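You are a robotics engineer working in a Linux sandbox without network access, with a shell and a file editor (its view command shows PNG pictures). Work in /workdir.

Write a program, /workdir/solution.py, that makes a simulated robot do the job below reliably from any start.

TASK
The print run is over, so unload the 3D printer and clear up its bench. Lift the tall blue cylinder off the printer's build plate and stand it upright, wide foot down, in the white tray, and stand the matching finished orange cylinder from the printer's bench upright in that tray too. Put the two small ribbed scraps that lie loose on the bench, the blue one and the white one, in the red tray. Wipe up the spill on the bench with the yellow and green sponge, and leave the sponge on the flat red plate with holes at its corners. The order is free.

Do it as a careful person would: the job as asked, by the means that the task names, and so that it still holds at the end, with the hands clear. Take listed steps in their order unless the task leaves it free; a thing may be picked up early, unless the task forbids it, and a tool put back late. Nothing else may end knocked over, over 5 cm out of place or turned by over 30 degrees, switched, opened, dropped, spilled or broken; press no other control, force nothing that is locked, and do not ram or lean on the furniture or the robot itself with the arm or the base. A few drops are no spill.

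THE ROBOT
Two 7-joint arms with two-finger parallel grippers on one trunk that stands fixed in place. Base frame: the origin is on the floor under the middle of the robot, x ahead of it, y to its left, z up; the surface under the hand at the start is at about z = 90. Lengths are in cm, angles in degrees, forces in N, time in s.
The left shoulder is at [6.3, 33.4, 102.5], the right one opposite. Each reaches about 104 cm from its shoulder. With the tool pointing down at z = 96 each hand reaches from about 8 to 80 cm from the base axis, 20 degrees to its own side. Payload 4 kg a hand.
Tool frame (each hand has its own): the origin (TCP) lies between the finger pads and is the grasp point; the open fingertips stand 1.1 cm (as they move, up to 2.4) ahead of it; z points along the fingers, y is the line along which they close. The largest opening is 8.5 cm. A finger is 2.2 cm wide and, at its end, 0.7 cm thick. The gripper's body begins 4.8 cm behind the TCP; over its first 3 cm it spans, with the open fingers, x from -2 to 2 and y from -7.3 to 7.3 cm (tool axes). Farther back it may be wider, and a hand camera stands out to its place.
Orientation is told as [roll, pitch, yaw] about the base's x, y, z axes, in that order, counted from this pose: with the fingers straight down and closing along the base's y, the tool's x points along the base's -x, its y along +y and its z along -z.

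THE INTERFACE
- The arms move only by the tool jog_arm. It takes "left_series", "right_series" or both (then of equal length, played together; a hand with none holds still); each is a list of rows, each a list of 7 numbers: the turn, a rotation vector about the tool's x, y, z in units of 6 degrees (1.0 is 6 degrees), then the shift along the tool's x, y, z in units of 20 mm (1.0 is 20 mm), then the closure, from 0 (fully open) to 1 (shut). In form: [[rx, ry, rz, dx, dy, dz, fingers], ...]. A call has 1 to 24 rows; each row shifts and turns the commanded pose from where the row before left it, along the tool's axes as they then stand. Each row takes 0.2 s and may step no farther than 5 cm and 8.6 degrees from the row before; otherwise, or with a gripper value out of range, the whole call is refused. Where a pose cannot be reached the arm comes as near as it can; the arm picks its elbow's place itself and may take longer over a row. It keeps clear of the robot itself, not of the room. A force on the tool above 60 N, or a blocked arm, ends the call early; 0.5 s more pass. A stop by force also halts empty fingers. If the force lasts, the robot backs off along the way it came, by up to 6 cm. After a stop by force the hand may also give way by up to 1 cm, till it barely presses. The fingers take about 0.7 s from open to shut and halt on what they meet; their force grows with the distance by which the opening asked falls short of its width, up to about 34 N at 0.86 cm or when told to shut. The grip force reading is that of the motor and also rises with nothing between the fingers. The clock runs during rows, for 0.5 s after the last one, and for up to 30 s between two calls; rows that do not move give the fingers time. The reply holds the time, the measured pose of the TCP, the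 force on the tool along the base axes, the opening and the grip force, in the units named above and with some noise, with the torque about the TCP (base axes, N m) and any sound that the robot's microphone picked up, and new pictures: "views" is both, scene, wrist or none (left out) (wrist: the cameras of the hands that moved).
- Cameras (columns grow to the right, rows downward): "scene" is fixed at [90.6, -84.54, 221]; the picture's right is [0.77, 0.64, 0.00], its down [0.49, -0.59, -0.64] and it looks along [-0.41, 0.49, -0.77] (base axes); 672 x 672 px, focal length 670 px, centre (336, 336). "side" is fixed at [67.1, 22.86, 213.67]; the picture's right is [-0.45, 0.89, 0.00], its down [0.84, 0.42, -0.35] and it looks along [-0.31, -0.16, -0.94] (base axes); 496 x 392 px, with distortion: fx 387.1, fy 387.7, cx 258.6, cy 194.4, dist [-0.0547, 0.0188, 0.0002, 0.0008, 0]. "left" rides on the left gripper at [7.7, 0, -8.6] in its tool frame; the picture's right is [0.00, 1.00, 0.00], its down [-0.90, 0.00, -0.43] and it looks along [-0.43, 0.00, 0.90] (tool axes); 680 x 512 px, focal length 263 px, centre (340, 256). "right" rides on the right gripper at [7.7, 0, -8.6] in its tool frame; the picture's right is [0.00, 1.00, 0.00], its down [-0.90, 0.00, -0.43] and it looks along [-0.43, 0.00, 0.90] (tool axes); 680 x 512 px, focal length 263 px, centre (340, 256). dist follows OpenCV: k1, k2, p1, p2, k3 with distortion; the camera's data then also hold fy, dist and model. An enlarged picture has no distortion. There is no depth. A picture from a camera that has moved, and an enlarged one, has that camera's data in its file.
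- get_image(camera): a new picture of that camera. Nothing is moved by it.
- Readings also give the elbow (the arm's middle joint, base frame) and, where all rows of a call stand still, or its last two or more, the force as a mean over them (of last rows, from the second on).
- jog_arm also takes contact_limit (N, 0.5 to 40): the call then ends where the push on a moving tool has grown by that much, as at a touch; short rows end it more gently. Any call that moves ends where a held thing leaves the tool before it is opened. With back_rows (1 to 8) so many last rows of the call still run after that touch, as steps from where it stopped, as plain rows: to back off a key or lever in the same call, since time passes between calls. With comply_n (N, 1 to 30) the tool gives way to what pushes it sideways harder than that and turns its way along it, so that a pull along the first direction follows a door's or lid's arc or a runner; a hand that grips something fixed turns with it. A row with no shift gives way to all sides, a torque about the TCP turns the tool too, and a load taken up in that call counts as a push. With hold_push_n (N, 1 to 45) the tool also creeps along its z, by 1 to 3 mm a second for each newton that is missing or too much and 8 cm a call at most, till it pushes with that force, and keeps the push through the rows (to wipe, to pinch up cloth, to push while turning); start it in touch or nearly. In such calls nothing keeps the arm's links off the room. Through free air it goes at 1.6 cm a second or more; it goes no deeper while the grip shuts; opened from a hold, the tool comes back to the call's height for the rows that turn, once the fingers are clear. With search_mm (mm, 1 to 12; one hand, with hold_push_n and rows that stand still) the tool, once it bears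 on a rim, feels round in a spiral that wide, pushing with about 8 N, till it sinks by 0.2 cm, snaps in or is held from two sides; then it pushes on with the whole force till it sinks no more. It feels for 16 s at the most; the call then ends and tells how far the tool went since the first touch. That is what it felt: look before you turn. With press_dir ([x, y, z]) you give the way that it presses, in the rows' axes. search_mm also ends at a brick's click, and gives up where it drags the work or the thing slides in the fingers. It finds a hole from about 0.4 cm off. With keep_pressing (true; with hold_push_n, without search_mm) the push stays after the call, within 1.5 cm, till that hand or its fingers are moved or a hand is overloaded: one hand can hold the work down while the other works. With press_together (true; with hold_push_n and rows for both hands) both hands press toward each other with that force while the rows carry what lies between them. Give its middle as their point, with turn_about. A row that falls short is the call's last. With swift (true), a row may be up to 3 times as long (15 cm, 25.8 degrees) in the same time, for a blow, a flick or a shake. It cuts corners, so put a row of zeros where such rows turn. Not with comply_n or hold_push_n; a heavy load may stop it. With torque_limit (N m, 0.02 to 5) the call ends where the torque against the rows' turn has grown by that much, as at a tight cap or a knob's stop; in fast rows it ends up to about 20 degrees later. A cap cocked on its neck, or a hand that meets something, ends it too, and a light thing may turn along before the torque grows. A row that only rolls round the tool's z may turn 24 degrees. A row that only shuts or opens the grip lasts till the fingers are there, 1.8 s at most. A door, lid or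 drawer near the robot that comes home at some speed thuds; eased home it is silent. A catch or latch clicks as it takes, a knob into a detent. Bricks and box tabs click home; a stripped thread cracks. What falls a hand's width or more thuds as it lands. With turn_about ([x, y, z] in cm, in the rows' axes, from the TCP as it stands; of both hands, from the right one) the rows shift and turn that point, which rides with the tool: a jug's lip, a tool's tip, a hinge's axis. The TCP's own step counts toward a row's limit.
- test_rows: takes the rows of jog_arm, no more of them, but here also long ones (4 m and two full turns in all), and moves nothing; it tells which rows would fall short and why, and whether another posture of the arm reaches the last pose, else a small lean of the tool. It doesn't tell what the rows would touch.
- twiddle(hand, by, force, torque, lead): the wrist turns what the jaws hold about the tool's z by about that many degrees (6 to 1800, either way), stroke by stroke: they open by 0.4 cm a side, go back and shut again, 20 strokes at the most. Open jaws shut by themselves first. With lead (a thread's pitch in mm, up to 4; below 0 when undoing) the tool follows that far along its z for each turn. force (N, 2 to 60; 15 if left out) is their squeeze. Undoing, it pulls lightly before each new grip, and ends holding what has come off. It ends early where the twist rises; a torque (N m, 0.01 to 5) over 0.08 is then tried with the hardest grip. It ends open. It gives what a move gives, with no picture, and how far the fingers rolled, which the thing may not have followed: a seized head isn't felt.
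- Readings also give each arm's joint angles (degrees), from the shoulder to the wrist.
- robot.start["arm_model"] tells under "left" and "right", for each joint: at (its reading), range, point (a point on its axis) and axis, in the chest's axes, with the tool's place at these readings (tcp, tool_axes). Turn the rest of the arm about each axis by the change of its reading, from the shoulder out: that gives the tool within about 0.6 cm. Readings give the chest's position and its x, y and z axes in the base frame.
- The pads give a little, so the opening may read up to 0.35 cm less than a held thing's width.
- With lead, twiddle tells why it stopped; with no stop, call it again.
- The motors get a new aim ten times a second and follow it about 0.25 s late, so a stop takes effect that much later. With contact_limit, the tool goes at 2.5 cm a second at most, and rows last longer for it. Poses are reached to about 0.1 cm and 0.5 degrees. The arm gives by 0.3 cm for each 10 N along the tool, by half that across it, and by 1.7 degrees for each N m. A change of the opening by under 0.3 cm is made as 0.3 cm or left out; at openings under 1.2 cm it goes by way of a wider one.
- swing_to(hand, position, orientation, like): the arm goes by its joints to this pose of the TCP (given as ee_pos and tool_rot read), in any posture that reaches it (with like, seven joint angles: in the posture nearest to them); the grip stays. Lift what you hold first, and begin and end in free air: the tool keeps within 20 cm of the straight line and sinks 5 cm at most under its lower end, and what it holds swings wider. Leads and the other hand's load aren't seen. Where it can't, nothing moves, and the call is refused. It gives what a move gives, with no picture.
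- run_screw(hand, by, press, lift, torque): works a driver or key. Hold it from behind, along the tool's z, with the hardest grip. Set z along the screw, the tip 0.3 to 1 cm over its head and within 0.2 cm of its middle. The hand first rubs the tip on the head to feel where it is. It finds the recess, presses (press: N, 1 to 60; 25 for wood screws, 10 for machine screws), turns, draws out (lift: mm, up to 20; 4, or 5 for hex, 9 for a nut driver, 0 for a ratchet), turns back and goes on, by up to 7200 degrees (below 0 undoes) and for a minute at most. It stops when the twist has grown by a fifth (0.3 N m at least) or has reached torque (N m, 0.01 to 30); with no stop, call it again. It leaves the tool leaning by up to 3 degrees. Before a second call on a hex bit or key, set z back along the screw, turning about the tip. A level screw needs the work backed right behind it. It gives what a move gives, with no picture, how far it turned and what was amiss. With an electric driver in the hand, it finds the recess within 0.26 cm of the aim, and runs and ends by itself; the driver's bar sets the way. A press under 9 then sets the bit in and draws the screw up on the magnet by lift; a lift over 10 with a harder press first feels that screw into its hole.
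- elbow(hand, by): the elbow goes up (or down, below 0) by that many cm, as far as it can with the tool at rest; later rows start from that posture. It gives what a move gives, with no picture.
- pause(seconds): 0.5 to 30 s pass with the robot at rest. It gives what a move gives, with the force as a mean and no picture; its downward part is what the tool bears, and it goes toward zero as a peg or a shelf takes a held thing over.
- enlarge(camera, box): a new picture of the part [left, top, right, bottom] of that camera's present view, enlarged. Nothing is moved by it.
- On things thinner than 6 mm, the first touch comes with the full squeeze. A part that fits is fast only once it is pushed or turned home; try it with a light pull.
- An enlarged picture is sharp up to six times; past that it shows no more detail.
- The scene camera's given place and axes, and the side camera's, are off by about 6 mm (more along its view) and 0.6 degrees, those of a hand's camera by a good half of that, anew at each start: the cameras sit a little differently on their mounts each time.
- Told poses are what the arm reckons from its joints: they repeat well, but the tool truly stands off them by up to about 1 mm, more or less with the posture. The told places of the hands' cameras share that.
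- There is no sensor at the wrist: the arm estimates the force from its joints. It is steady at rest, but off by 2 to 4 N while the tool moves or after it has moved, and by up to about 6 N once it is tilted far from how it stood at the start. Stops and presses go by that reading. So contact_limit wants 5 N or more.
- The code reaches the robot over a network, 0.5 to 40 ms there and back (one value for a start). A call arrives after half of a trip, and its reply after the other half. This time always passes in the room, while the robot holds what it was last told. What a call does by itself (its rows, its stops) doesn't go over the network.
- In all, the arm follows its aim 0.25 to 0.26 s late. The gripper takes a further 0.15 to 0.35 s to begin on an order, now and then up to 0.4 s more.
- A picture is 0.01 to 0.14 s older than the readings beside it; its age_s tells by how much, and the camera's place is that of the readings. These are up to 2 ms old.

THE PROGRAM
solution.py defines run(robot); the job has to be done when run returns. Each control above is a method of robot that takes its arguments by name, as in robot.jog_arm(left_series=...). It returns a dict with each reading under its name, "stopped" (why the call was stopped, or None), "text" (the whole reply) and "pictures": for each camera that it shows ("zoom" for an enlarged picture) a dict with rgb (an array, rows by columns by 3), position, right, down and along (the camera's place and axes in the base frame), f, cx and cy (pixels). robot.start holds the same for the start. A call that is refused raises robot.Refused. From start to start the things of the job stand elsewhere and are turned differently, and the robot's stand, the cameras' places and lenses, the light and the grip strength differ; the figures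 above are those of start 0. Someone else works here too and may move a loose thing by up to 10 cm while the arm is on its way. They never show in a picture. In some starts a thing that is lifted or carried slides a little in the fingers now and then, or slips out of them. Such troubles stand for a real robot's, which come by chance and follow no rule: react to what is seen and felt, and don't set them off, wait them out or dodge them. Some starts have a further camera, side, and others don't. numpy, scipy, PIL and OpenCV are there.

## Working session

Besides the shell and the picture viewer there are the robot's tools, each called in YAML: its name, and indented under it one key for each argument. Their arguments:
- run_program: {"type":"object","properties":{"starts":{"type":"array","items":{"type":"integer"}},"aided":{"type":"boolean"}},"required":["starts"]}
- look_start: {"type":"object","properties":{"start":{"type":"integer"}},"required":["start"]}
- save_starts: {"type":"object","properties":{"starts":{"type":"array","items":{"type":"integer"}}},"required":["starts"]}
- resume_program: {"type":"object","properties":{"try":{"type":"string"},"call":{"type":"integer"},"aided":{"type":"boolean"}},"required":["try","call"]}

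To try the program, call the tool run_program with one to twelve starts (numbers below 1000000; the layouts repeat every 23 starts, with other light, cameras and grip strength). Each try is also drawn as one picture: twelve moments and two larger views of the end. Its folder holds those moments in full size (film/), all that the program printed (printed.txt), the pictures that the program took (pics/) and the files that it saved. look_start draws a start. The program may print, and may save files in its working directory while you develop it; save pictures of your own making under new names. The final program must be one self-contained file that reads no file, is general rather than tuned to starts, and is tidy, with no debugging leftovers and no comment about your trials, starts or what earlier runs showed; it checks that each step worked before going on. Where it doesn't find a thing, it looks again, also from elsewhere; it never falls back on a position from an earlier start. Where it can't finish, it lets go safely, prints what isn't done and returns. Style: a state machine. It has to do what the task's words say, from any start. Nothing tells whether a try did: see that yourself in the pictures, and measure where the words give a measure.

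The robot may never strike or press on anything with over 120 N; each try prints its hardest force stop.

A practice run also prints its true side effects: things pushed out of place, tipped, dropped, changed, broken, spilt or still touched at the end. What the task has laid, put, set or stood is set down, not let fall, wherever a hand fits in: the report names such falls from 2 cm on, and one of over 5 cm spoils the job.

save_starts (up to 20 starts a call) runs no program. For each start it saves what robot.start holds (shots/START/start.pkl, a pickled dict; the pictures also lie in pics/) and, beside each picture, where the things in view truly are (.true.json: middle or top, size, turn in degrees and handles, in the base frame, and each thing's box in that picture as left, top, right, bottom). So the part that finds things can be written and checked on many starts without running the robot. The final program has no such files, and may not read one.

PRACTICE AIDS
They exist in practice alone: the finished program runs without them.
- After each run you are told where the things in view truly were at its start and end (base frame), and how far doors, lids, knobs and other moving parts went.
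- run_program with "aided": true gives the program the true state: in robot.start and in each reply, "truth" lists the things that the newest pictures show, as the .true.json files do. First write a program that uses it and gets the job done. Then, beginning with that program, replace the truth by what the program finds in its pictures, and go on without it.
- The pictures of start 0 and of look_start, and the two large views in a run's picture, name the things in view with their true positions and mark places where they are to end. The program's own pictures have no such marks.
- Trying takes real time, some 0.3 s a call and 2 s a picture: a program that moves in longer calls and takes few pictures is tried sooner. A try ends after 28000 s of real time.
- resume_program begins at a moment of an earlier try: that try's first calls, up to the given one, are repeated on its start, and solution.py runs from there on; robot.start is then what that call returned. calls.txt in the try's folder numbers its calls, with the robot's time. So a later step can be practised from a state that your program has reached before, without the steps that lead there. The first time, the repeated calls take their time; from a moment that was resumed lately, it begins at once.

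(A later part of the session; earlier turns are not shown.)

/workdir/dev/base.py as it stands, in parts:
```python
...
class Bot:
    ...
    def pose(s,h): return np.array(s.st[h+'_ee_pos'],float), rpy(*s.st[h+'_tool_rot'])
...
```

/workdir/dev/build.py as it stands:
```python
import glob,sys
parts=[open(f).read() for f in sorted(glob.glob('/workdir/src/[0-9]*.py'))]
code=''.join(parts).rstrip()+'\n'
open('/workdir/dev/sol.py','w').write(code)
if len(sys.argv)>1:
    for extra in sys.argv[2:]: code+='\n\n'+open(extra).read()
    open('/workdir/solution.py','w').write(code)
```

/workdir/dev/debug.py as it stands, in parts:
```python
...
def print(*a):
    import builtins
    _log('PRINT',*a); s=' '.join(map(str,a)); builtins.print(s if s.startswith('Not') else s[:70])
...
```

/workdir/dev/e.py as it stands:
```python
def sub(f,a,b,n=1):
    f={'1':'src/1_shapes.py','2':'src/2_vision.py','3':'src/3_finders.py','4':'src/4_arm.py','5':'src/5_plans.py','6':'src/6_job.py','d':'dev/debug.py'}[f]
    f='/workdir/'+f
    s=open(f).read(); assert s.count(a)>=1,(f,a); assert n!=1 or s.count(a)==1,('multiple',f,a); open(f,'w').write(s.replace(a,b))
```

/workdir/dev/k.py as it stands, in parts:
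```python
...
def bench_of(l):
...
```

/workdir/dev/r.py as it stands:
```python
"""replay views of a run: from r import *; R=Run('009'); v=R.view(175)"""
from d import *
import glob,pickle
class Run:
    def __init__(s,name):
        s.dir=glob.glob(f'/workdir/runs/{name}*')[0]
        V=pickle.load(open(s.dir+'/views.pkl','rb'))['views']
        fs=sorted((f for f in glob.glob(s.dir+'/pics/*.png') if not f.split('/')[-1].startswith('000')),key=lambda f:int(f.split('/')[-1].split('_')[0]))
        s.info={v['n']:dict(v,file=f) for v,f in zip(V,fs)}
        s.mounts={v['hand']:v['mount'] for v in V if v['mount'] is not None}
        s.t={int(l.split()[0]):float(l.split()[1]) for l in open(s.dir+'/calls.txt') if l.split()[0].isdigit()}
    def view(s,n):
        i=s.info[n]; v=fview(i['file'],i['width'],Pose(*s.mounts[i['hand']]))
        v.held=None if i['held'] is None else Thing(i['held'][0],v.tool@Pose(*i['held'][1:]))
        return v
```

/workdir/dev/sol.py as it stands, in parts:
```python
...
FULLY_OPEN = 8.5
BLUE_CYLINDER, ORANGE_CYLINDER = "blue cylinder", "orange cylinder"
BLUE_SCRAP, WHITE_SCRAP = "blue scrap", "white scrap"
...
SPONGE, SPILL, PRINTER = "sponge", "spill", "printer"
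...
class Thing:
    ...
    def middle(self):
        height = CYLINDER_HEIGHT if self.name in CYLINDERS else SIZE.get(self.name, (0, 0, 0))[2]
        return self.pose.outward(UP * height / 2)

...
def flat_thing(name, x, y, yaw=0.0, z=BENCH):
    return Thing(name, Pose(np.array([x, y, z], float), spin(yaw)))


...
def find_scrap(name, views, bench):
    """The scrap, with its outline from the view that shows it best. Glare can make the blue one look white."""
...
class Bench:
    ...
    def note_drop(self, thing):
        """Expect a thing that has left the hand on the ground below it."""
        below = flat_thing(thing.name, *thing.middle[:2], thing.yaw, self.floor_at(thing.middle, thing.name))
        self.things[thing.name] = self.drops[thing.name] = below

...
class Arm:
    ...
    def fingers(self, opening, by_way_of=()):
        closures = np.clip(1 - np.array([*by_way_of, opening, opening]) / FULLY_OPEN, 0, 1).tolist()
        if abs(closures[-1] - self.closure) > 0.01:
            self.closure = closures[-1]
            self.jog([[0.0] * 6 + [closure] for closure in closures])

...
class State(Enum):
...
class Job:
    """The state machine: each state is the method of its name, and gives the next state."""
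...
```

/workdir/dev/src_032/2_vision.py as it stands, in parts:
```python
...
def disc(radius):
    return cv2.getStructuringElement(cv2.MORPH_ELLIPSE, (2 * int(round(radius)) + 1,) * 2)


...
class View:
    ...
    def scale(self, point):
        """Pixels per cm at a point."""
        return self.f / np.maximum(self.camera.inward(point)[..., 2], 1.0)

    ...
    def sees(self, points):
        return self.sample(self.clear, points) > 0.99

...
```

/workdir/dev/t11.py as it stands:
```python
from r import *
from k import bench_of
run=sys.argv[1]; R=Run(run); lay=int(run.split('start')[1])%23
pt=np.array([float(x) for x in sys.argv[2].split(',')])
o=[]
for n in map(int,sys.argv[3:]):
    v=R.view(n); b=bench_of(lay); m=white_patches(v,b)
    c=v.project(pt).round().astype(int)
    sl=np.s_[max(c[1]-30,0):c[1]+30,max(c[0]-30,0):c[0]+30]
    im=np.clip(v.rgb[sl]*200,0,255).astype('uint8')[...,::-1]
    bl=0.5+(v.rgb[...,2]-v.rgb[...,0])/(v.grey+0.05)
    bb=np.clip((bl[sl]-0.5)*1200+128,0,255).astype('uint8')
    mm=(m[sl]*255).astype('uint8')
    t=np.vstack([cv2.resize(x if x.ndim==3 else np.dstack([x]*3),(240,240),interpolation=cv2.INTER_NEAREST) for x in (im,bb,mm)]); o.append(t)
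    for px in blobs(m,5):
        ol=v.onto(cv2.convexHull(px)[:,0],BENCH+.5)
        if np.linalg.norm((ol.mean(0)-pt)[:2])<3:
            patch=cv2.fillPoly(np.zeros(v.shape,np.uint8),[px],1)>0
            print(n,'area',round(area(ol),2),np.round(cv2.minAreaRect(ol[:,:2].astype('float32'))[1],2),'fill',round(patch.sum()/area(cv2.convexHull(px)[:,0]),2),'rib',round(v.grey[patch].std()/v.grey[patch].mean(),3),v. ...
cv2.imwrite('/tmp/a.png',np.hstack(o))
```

```bash
cd /workdir && cp dev/hook.py dev/hook_elbow.py && cat > dev/hook.py <<'EOF'
_sv=Job.survey
def _survey(self):
    r=_sv(self); self.bench.note_drop(flat_thing(WHITE_SCRAP,39.09,4.22,0)); self.slipped.add(WHITE_SCRAP)
    self.done|={SPONGE,BLUE_CYLINDER,ORANGE_CYLINDER,BLUE_SCRAP}; self.wiped=True; return r
Job.survey=_survey
Job.inspect=lambda self: State.FINISH
_init=Job.__init__
def _i(self,robot):
    _init(self,robot)
    for a in self.arms:
        a.closure=1.0; a.fingers(FULLY_OPEN)
    self.first_views={}
Job.__init__=_i
EOF
python3 dev/build.py x dev/debug.py dev/hook.py
```

```text
(no output)
```

resume_program:
  try: "033_start225"
  call: 53

```text
start 225: the program ran to its end; ended at 164 s after 77 calls; force stops 0; side effects: sponge was laid on the spill, not wiped over it; picture: runs/037_start225/film.png
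truly, at the start (base frame, cm): blue cylinder middle [78.3, 7.7, 106.1], turned -92.0 degrees; finished parts tray top [23.2, -10.9, 90.3], turned -72.0 degrees; printed cylinder middle [31.6, -48.3, 96.8], turned 66.0 degrees; support scrap middle [48.0, -8.0, 90.5], turned -151.0 degrees; scrap tray middle [40.8, 16.1, 91.7], turned 170.0 degrees; support scrap middle [19.0, -52.0, 90.5], turned -117.0 degrees; sponge middle [19.0, 36.9, 91.6]; printed base plate middle [34.8, 52.8, 90.9], turned 79.0 degrees; cable chain middle [60.5, 13.7, 122.9], slid to 0.0 (shut 0.0, open 5.2); printer print button middle [56.9, -17.1, 105.2], slid to -0.0 (shut 0.0, open 0.2); printer heat button middle [56.9, -20.3, 105.2], slid to -0.0 (shut 0.0, open 0.2); support scrap middle [37.3, 20.1, 90.9], turned -80.0 degrees; printer purge button middle [56.9, -23.5, 105.2], slid to -0.0 (shut 0.0, open 0.2); printer home button middle [56.9, -17.1, 102.4], slid to -0.0 (shut 0.0, open 0.2); support scrap middle [40.7, 12.2, 90.9], turned -126.0 degrees; printer bed out button middle [56.9, -20.3, 102.4], slid to -0.0 (shut 0.0, open 0.2)
truly, at the end (base frame, cm): blue cylinder middle [78.3, 7.7, 106.1], turned -92.0 degrees; finished parts tray top [23.2, -10.9, 90.3], turned -72.0 degrees; printed cylinder middle [31.6, -48.3, 96.8], turned 66.0 degrees; support scrap middle [48.0, -8.0, 90.5], turned -151.0 degrees; scrap tray middle [40.8, 16.1, 91.7], turned 170.0 degrees; support scrap middle [41.5, 18.0, 91.3], turned 86.0 degrees; sponge middle [19.0, 36.9, 91.6]; printed base plate middle [34.8, 52.8, 90.9], turned 79.0 degrees; sanding block middle [50.5, 64.0, 91.5], turned -32.0 degrees
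truly, parts that move: cable chain slides from 0 (shut) to 52 (open) mm: 0 at the start, 0 to 0 on the way, 0 at the end; printer print button slides from 0 (shut) to 2 (open) mm: -0 at the start, -0 to -0 on the way, -0 at the end; printer heat button slides from 0 (shut) to 2 (open) mm: -0 at the start, -0 to -0 on the way, -0 at the end; printer purge button slides from 0 (shut) to 2 (open) mm: -0 at the start, -0 to -0 on the way, -0 at the end; printer home button slides from 0 (shut) to 2 (open) mm: -0 at the start, -0 to -0 on the way, -0 at the end; printer bed out button slides from 0 (shut) to 2 (open) mm: -0 at the start, -0 to -0 on the way, -0 at the end; printer gantry slides from 0 (shut) to 162 (open) mm: 0 at the start, 0 to 0 on the way, 0 at the end; print head slides from 0 (shut) to 100 (open) mm: 0 at the start, 0 to 0 on the way, 0 at the end
grip (white scrap): it is no longer there
The job is done.
```

```bash
cd /workdir && grep -v "UNTWIST\|clutter" runs/037_start225/log.txt | awk '/== FIND/{f=1} f' | cut -c1-180
```

```text
== FIND white scrap call 24 cpu 3
 look 029_left [44, 17, 116, 44, 0, 1] w 8.53 j [26, 14, 5, 69, -1, 98, 138]
  find red tray [40.8  15.91 90.  ] yaw 170 | [(0.96)]
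  litter [([37.5, 20.4], [0.7, 1.3]), ([40.5, 12.1], [1.6, 1.0])]
 look 032_left [43, 4, 110, 39, 0, 0] w 8.53 j [37, 21, -1, 70, 0, 89, 142]
  find white scrap [35.25  8.34 90.  ] yaw 17 area 1.4 | [[((1.2), ([35.,  8.]), 1.4)]]
 look 035_left [39, 8, 110, 38, 0, 0] w 8.53 j [36, 14, -1, 81, 0, 86, 143]
  find white scrap None | [[]]
 look 038_left [41, 4, 121, 40, 0, 0] w 8.53 j [38, 22, -2, 47, 1, 110, 140]
  find white scrap [35.35  8.36 90.  ] yaw 17 area 1.1 | [[((0.5), ([35.,  8.]), 1.1)]]
 look 041_left [39, 8, 110, 37, 0, 0] w 8.53 j [36, 14, -1, 81, 0, 86, 143]
  find white scrap [35.34  8.23 90.  ] yaw 15 area 1.0 | [[((0.8), ([35.,  8.]), 1.0)]]
== REACH white scrap call 41 cpu 4
  fingers 4.0 4.03 z 110.04
  grasp left [ 35.25   7.85  92.64 121.47   0.     0.  ] open 4.0 room 0.89 1.9s
== GRIP white scrap call 44 cpu 6
 look 045_left [35, 8, 100, 122, 0, 0] w 4.03 j [48, 14, 10, 101, -2, 66, 62]
  find white scrap None | [[]]
!! SETBACK it is no longer there
PRINT grip (white scrap): it is no longer there
== RECOVER white scrap call 45 cpu 6
== CHOOSE white scrap call 48 cpu 6
== FIND white scrap call 48 cpu 6
 look 051_left [40, 19, 117, 123, 0, 0] w 4.03 j [36, 8, 17, 76, -2, 96, 61]
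  find red tray [40.98 16.13 90.  ] yaw 170 | [(0.96)]
  litter [([37.7, 20.4], [0.7, 1.3]), ([40.7, 12.2], [1.5, 1.1])]
 look 054_left [36, 12, 110, 116, 0, 0] w 4.03 j [43, 7, 9, 89, -1, 84, 66]
  find white scrap [35.47  8.44 90.  ] yaw 16 area 1.2 | [[((1.0), ([35.,  8.]), 1.2)]]
== REACH white scrap call 54 cpu 7
  fingers 4.0 4.03 z 109.97
  grasp left [ 35.35   8.06  92.64 301.12   0.     0.  ] open 4.0 room 0.91 2.6s
== GRIP white scrap call 57 cpu 9
 look 058_left [35, 8, 100, 301, 0, 0] w 4.03 j [63, 14, 29, 101, -7, 67, -112]
  find white scrap None | [[]]
  feel left 0.11 [35.4   8.14 92.69]
  fingers 0 0.97 z 92.7
== CARRY white scrap call 63 cpu 10
  place ([41.3, 17.0, 93.3, 305.2, 0.0, 0.0], 1.51, 0.2) 0.1s
 look 067_left [41, 17, 97, 305, 0, 0] w 0.97 j [54, 17, 38, 104, -12, 63, -112]
  find red tray [40.66 16.38 90.  ] yaw 170 | [(0.97)]
== SET_DOWN white scrap call 67 cpu 10
  feel left 0.1 [41.21 17.03 94.4 ]
  feel left 0.1 [41.23 17.   93.38]
  fingers 2.17 2.12 z 93.39
== CHECK white scrap call 71 cpu 10
 look 074_left [42, 14, 110, 310, 0, 0] w 2.12 j [56, 14, 37, 82, -8, 87, -120]
  find white scrap [41.27 18.01 90.38] yaw 90 area 3.7 | [[((2.9), ([41., 18.]), 3.7)]]
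  litter [([40.5, 12.5], [1.4, 1.5]), ([37.1, 20.4], [1.1, 1.1])]
== CHOOSE white scrap call 74 cpu 10
== FINISH white scrap call 74 cpu 10
PRINT The job is done.
```

```bash
cd /workdir/dev && python3 t13.py 037_start225 35.3,8.6,90.9 32 35 38 41 45 54 58; python3 t11.py 037_start225 35.3,8.6,90.9 32 35 41 45 54 58
```

```text
32 -> None
35 (35.3, 8.3) area 1.37 [2.06 0.84] plain 0.76 1.0 ribbed True
35 -> [35.25  8.34 90.  ]
38 (35.0, 8.1) area 0.57 [1.2  0.59] plain 0.73 1.0 ribbed False
38 -> None
41 (35.3, 8.4) area 1.06 [2.27 0.58] plain 0.82 1.0 ribbed True
41 -> [35.35  8.36 90.  ]
45 (35.3, 8.2) area 1.01 [2.02 0.58] plain 0.8 1.0 ribbed True
45 -> [35.34  8.23 90.  ]
54 -> None
58 (35.5, 8.4) area 1.21 [2.11 0.67] plain 0.84 1.0 ribbed True
58 -> [35.47  8.44 90.  ]
35 area 1.37 [2.06 0.84] fill 1.0 rib 0.255 [0.96 0.99 1.01]
41 area 1.06 [2.27 0.58] fill 0.95 rib 0.104 [0.96 0.98 1.01]
45 area 1.01 [2.02 0.58] fill 0.96 rib 0.175 [1.   1.02 1.04]
58 area 1.21 [2.11 0.67] fill 1.09 rib 0.219 [0.94 0.96 0.98]
```

View /tmp/a.png

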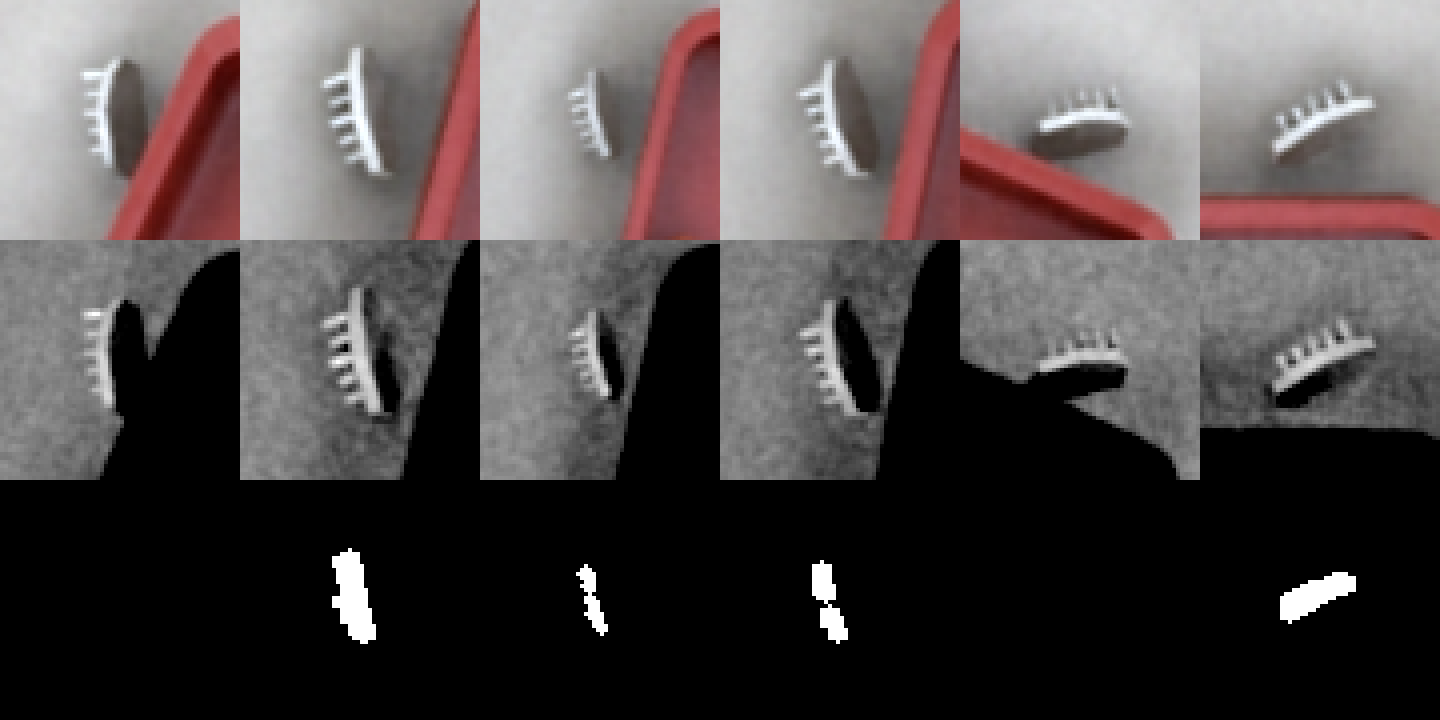

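```bash
cd /workdir/dev && cat > t15.py <<'EOF'
from r import *
from k import bench_of
R=Run('037_start225'); R2=Run('033_start225'); R3=Run('029_start213')
for R,ns,pt,lay in ((R,(32,35,38,41,45,48+3,54,58,63+4),(35.3,8.6),18),(R2,(53,56,59,62,65,68,100,103,216,243,255,264,276,302,305,311,317,320),(35.3,8.6),18),(R3,[n for n in R3.info if 70<n<375],None,6)):
    hit=0;tot=0;s=''
    for n in ns:
        if n not in R.info: continue
        b=bench_of(lay); b.things.pop(WHITE_SCRAP)
        p=pt or b.things[PRINTER].pose.origin[:2]+(-46.7,-47)
        b.note_drop(flat_thing(WHITE_SCRAP,p[0]+3,p[1]-3,0)); v=R.view(n)
        if v.held is not None or not v.sees(np.array([[*p,90.9]]))[0] or v.scale(np.array([*p,90.9]))<6: continue
        t=find_scrap(WHITE_SCRAP,[v],b); ok=t is not None and np.linalg.norm(t.middle[:2]-p)<1.5
        hit+=ok; tot+=1; s+='x' if ok else '.' if t is None else '?'
    print(hit,tot,s)
EOF
cd .. && python3 dev/build.py x dev/debug.py && cd dev && python3 t15.py && python3 - <<'EOF'
from e import sub
sub('3','cv2.MORPH_CLOSE, disc(0.2 * scale))\n    return cv2.morphologyEx(mask, cv2.MORPH_OPEN, disc(0.2 * scale)) > 0','cv2.MORPH_CLOSE, disc(0.3 * scale))\n    return cv2.morphologyEx(mask, cv2.MORPH_OPEN, disc(0.17 * scale)) > 0')
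EOF
cd .. && python3 dev/build.py x dev/debug.py && cd dev && python3 t15.py && grep -n "def disc" -A4 ../src/2_vision.py && python3 t14.py 033 030 029 | grep -v "\-4[234].0, [012].0" | grep -v "029_start213" | grep -v " 9[0-9].0\]\| 8[0-9].0\]"; python3 t8.py 033 030 029 028 | tail -30
```

```text
4 8 .x.xx..x
12 18 .xxxxx.x..xx.x.xxx
23 30 x.xxxxx..xxxxx...x.xxxxxxxxxxx
5 8 xx.xx..x
13 18 .xxxxxxx..xx.x.xxx
24 30 x.xxxxx..xxxxx.x.x.xxxxxxxxxxx
21:def disc(radius):
22-    return cv2.getStructuringElement(cv2.MORPH_ELLIPSE, (2 * int(round(radius)) + 1,) * 2)
23-
24-
25-def grow(mask, radius):
1503 Counter({'redtray': 335, 'TRUE': 164, 'other': 77, 'whitetray': 3, 'blue': 1})
other 029_start202 15 [-25.0, -41.0] 1.2 5.8 0.6
other 029_start202 91 [-60.0, 36.0] 1.2 6.2 0.7
other 029_start207 15 [-25.0, -42.0] 1.4 5.6 0.8
other 029_start208 15 [-25.0, -42.0] 1.6 5.4 1.0
other 029_start210 175 [-23.0, -111.0] 6.4 4.2 2.0
other 029_start211 233 [-55.0, 43.0] 1.3 5.0 0.5
other 029_start211 236 [-62.0, 105.0] 3.7 5.7 2.3
other 029_start212 12 [-25.0, -49.0] 2.1 5.0 1.3
other 029_start217 15 [-26.0, -42.0] 1.4 5.6 0.8
other 029_start221 104 [-46.0, 14.0] 2.7 7.6 2.1
other 030_start100 15 [-25.0, -41.0] 1.7 5.8 1.0
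other 030_start114 15 [-25.0, -41.0] 1.6 5.9 1.0
other 030_start202 15 [-25.0, -41.0] 1.7 5.8 1.1
other 030_start213 56 [-42.0, -48.0] 4.4 9.6 3.1
other 030_start213 60 [-42.0, -48.0] 4.8 14.0 3.6
other 030_start214 53 [-33.0, -53.0] 4.4 8.8 3.1
other 030_start214 56 [-33.0, -53.0] 4.5 9.6 3.2
other 030_start214 60 [-33.0, -53.0] 4.8 13.4 3.6
other 030_start215 15 [-25.0, -41.0] 1.3 5.9 0.7
other 033_start218 15 [-26.0, -41.0] 1.5 5.9 0.9
other 033_start220 35 [-63.0, -75.0] 5.0 9.8 3.2
whitetray 033_start223 171 [-57.0, -27.0] 1.3 6.7 0.9
other 033_start224 48 [-40.0, 14.0] 3.4 7.3 2.4
other 033_start224 53 [-55.0, -46.0] 4.9 9.2 3.2
other 033_start224 56 [-55.0, -46.0] 5.0 9.8 3.2
other 033_start224 60 [-55.0, -46.0] 5.6 13.8 3.4
other 033_start225 6 [-25.0, -41.0] 1.7 5.8 1.1
other 033_start225 12 [-25.0, -49.0] 2.0 5.2 1.3
other 033_start225 264 [-38.0, 49.0] 1.2 5.0 0.5
other 033_start227 12 [-25.0, -49.0] 1.8 5.2 1.2
other 033_start228 3 [-24.0, -49.0] 2.1 4.7 1.3
other 033_start229 15 [-25.0, -41.0] 1.6 5.9 1.0
whitetray 033_start229 246 [-34.0, -22.0] 2.8 9.3 2.4
033_start225 92 FIND white scrap None None None
033_start225 95 FIND white scrap None None None
033_start225 252 FIND white scrap None None None
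033_start225 255 FIND white scrap None None None
033_start225 258 FIND white scrap None None None
033_start225 261 FIND white scrap None None None
033_start225 264 FIND white scrap None None None
033_start225 267 FIND white scrap None None None
033_start225 273 FIND white scrap None None None
033_start225 276 FIND white scrap None None None
033_start225 281 FIND white scrap None None None
033_start225 284 FIND white scrap None None None
033_start225 289 FIND white scrap None None None
033_start225 292 FIND white scrap None None None
033_start225 302 FIND white scrap None None None
033_start225 305 FIND white scrap [ 6.97 35.06 90.  ] None None
033_start225 308 FIND white scrap None None None
033_start225 311 FIND white scrap [ 6.53 34.74 90.  ] None None
033_start225 314 FIND white scrap None None None
033_start225 317 FIND white scrap None None None
033_start225 320 FIND white scrap None None None
033_start225 323 FIND white scrap None None None
033_start225 328 FIND white scrap None None None
033_start225 331 FIND white scrap None None None
033_start225 336 FIND white scrap [ 6.54 33.53 90.  ] None None
033_start225 339 FIND white scrap None None None
033_start225 342 FIND white scrap None None None
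033_start225 347 FIND white scrap None None None
033_start225 350 FIND white scrap None None None
444 0.005294772594366562
```

```bash
cd /workdir/dev && python3 - <<'EOF'
from e import sub
sub('3','cv2.MORPH_CLOSE, disc(0.3 * scale))\n    return cv2.morphologyEx(mask, cv2.MORPH_OPEN, disc(0.17 * scale)) > 0','cv2.MORPH_CLOSE, disc(0.2 * scale))\n    return cv2.morphologyEx(mask, cv2.MORPH_OPEN, disc(0.2 * scale)) > 0')
EOF
cd .. && python3 dev/build.py x dev/debug.py && rm -rf dev/src_037 && cp -r src dev/src_037
```

```text
(no output)
```

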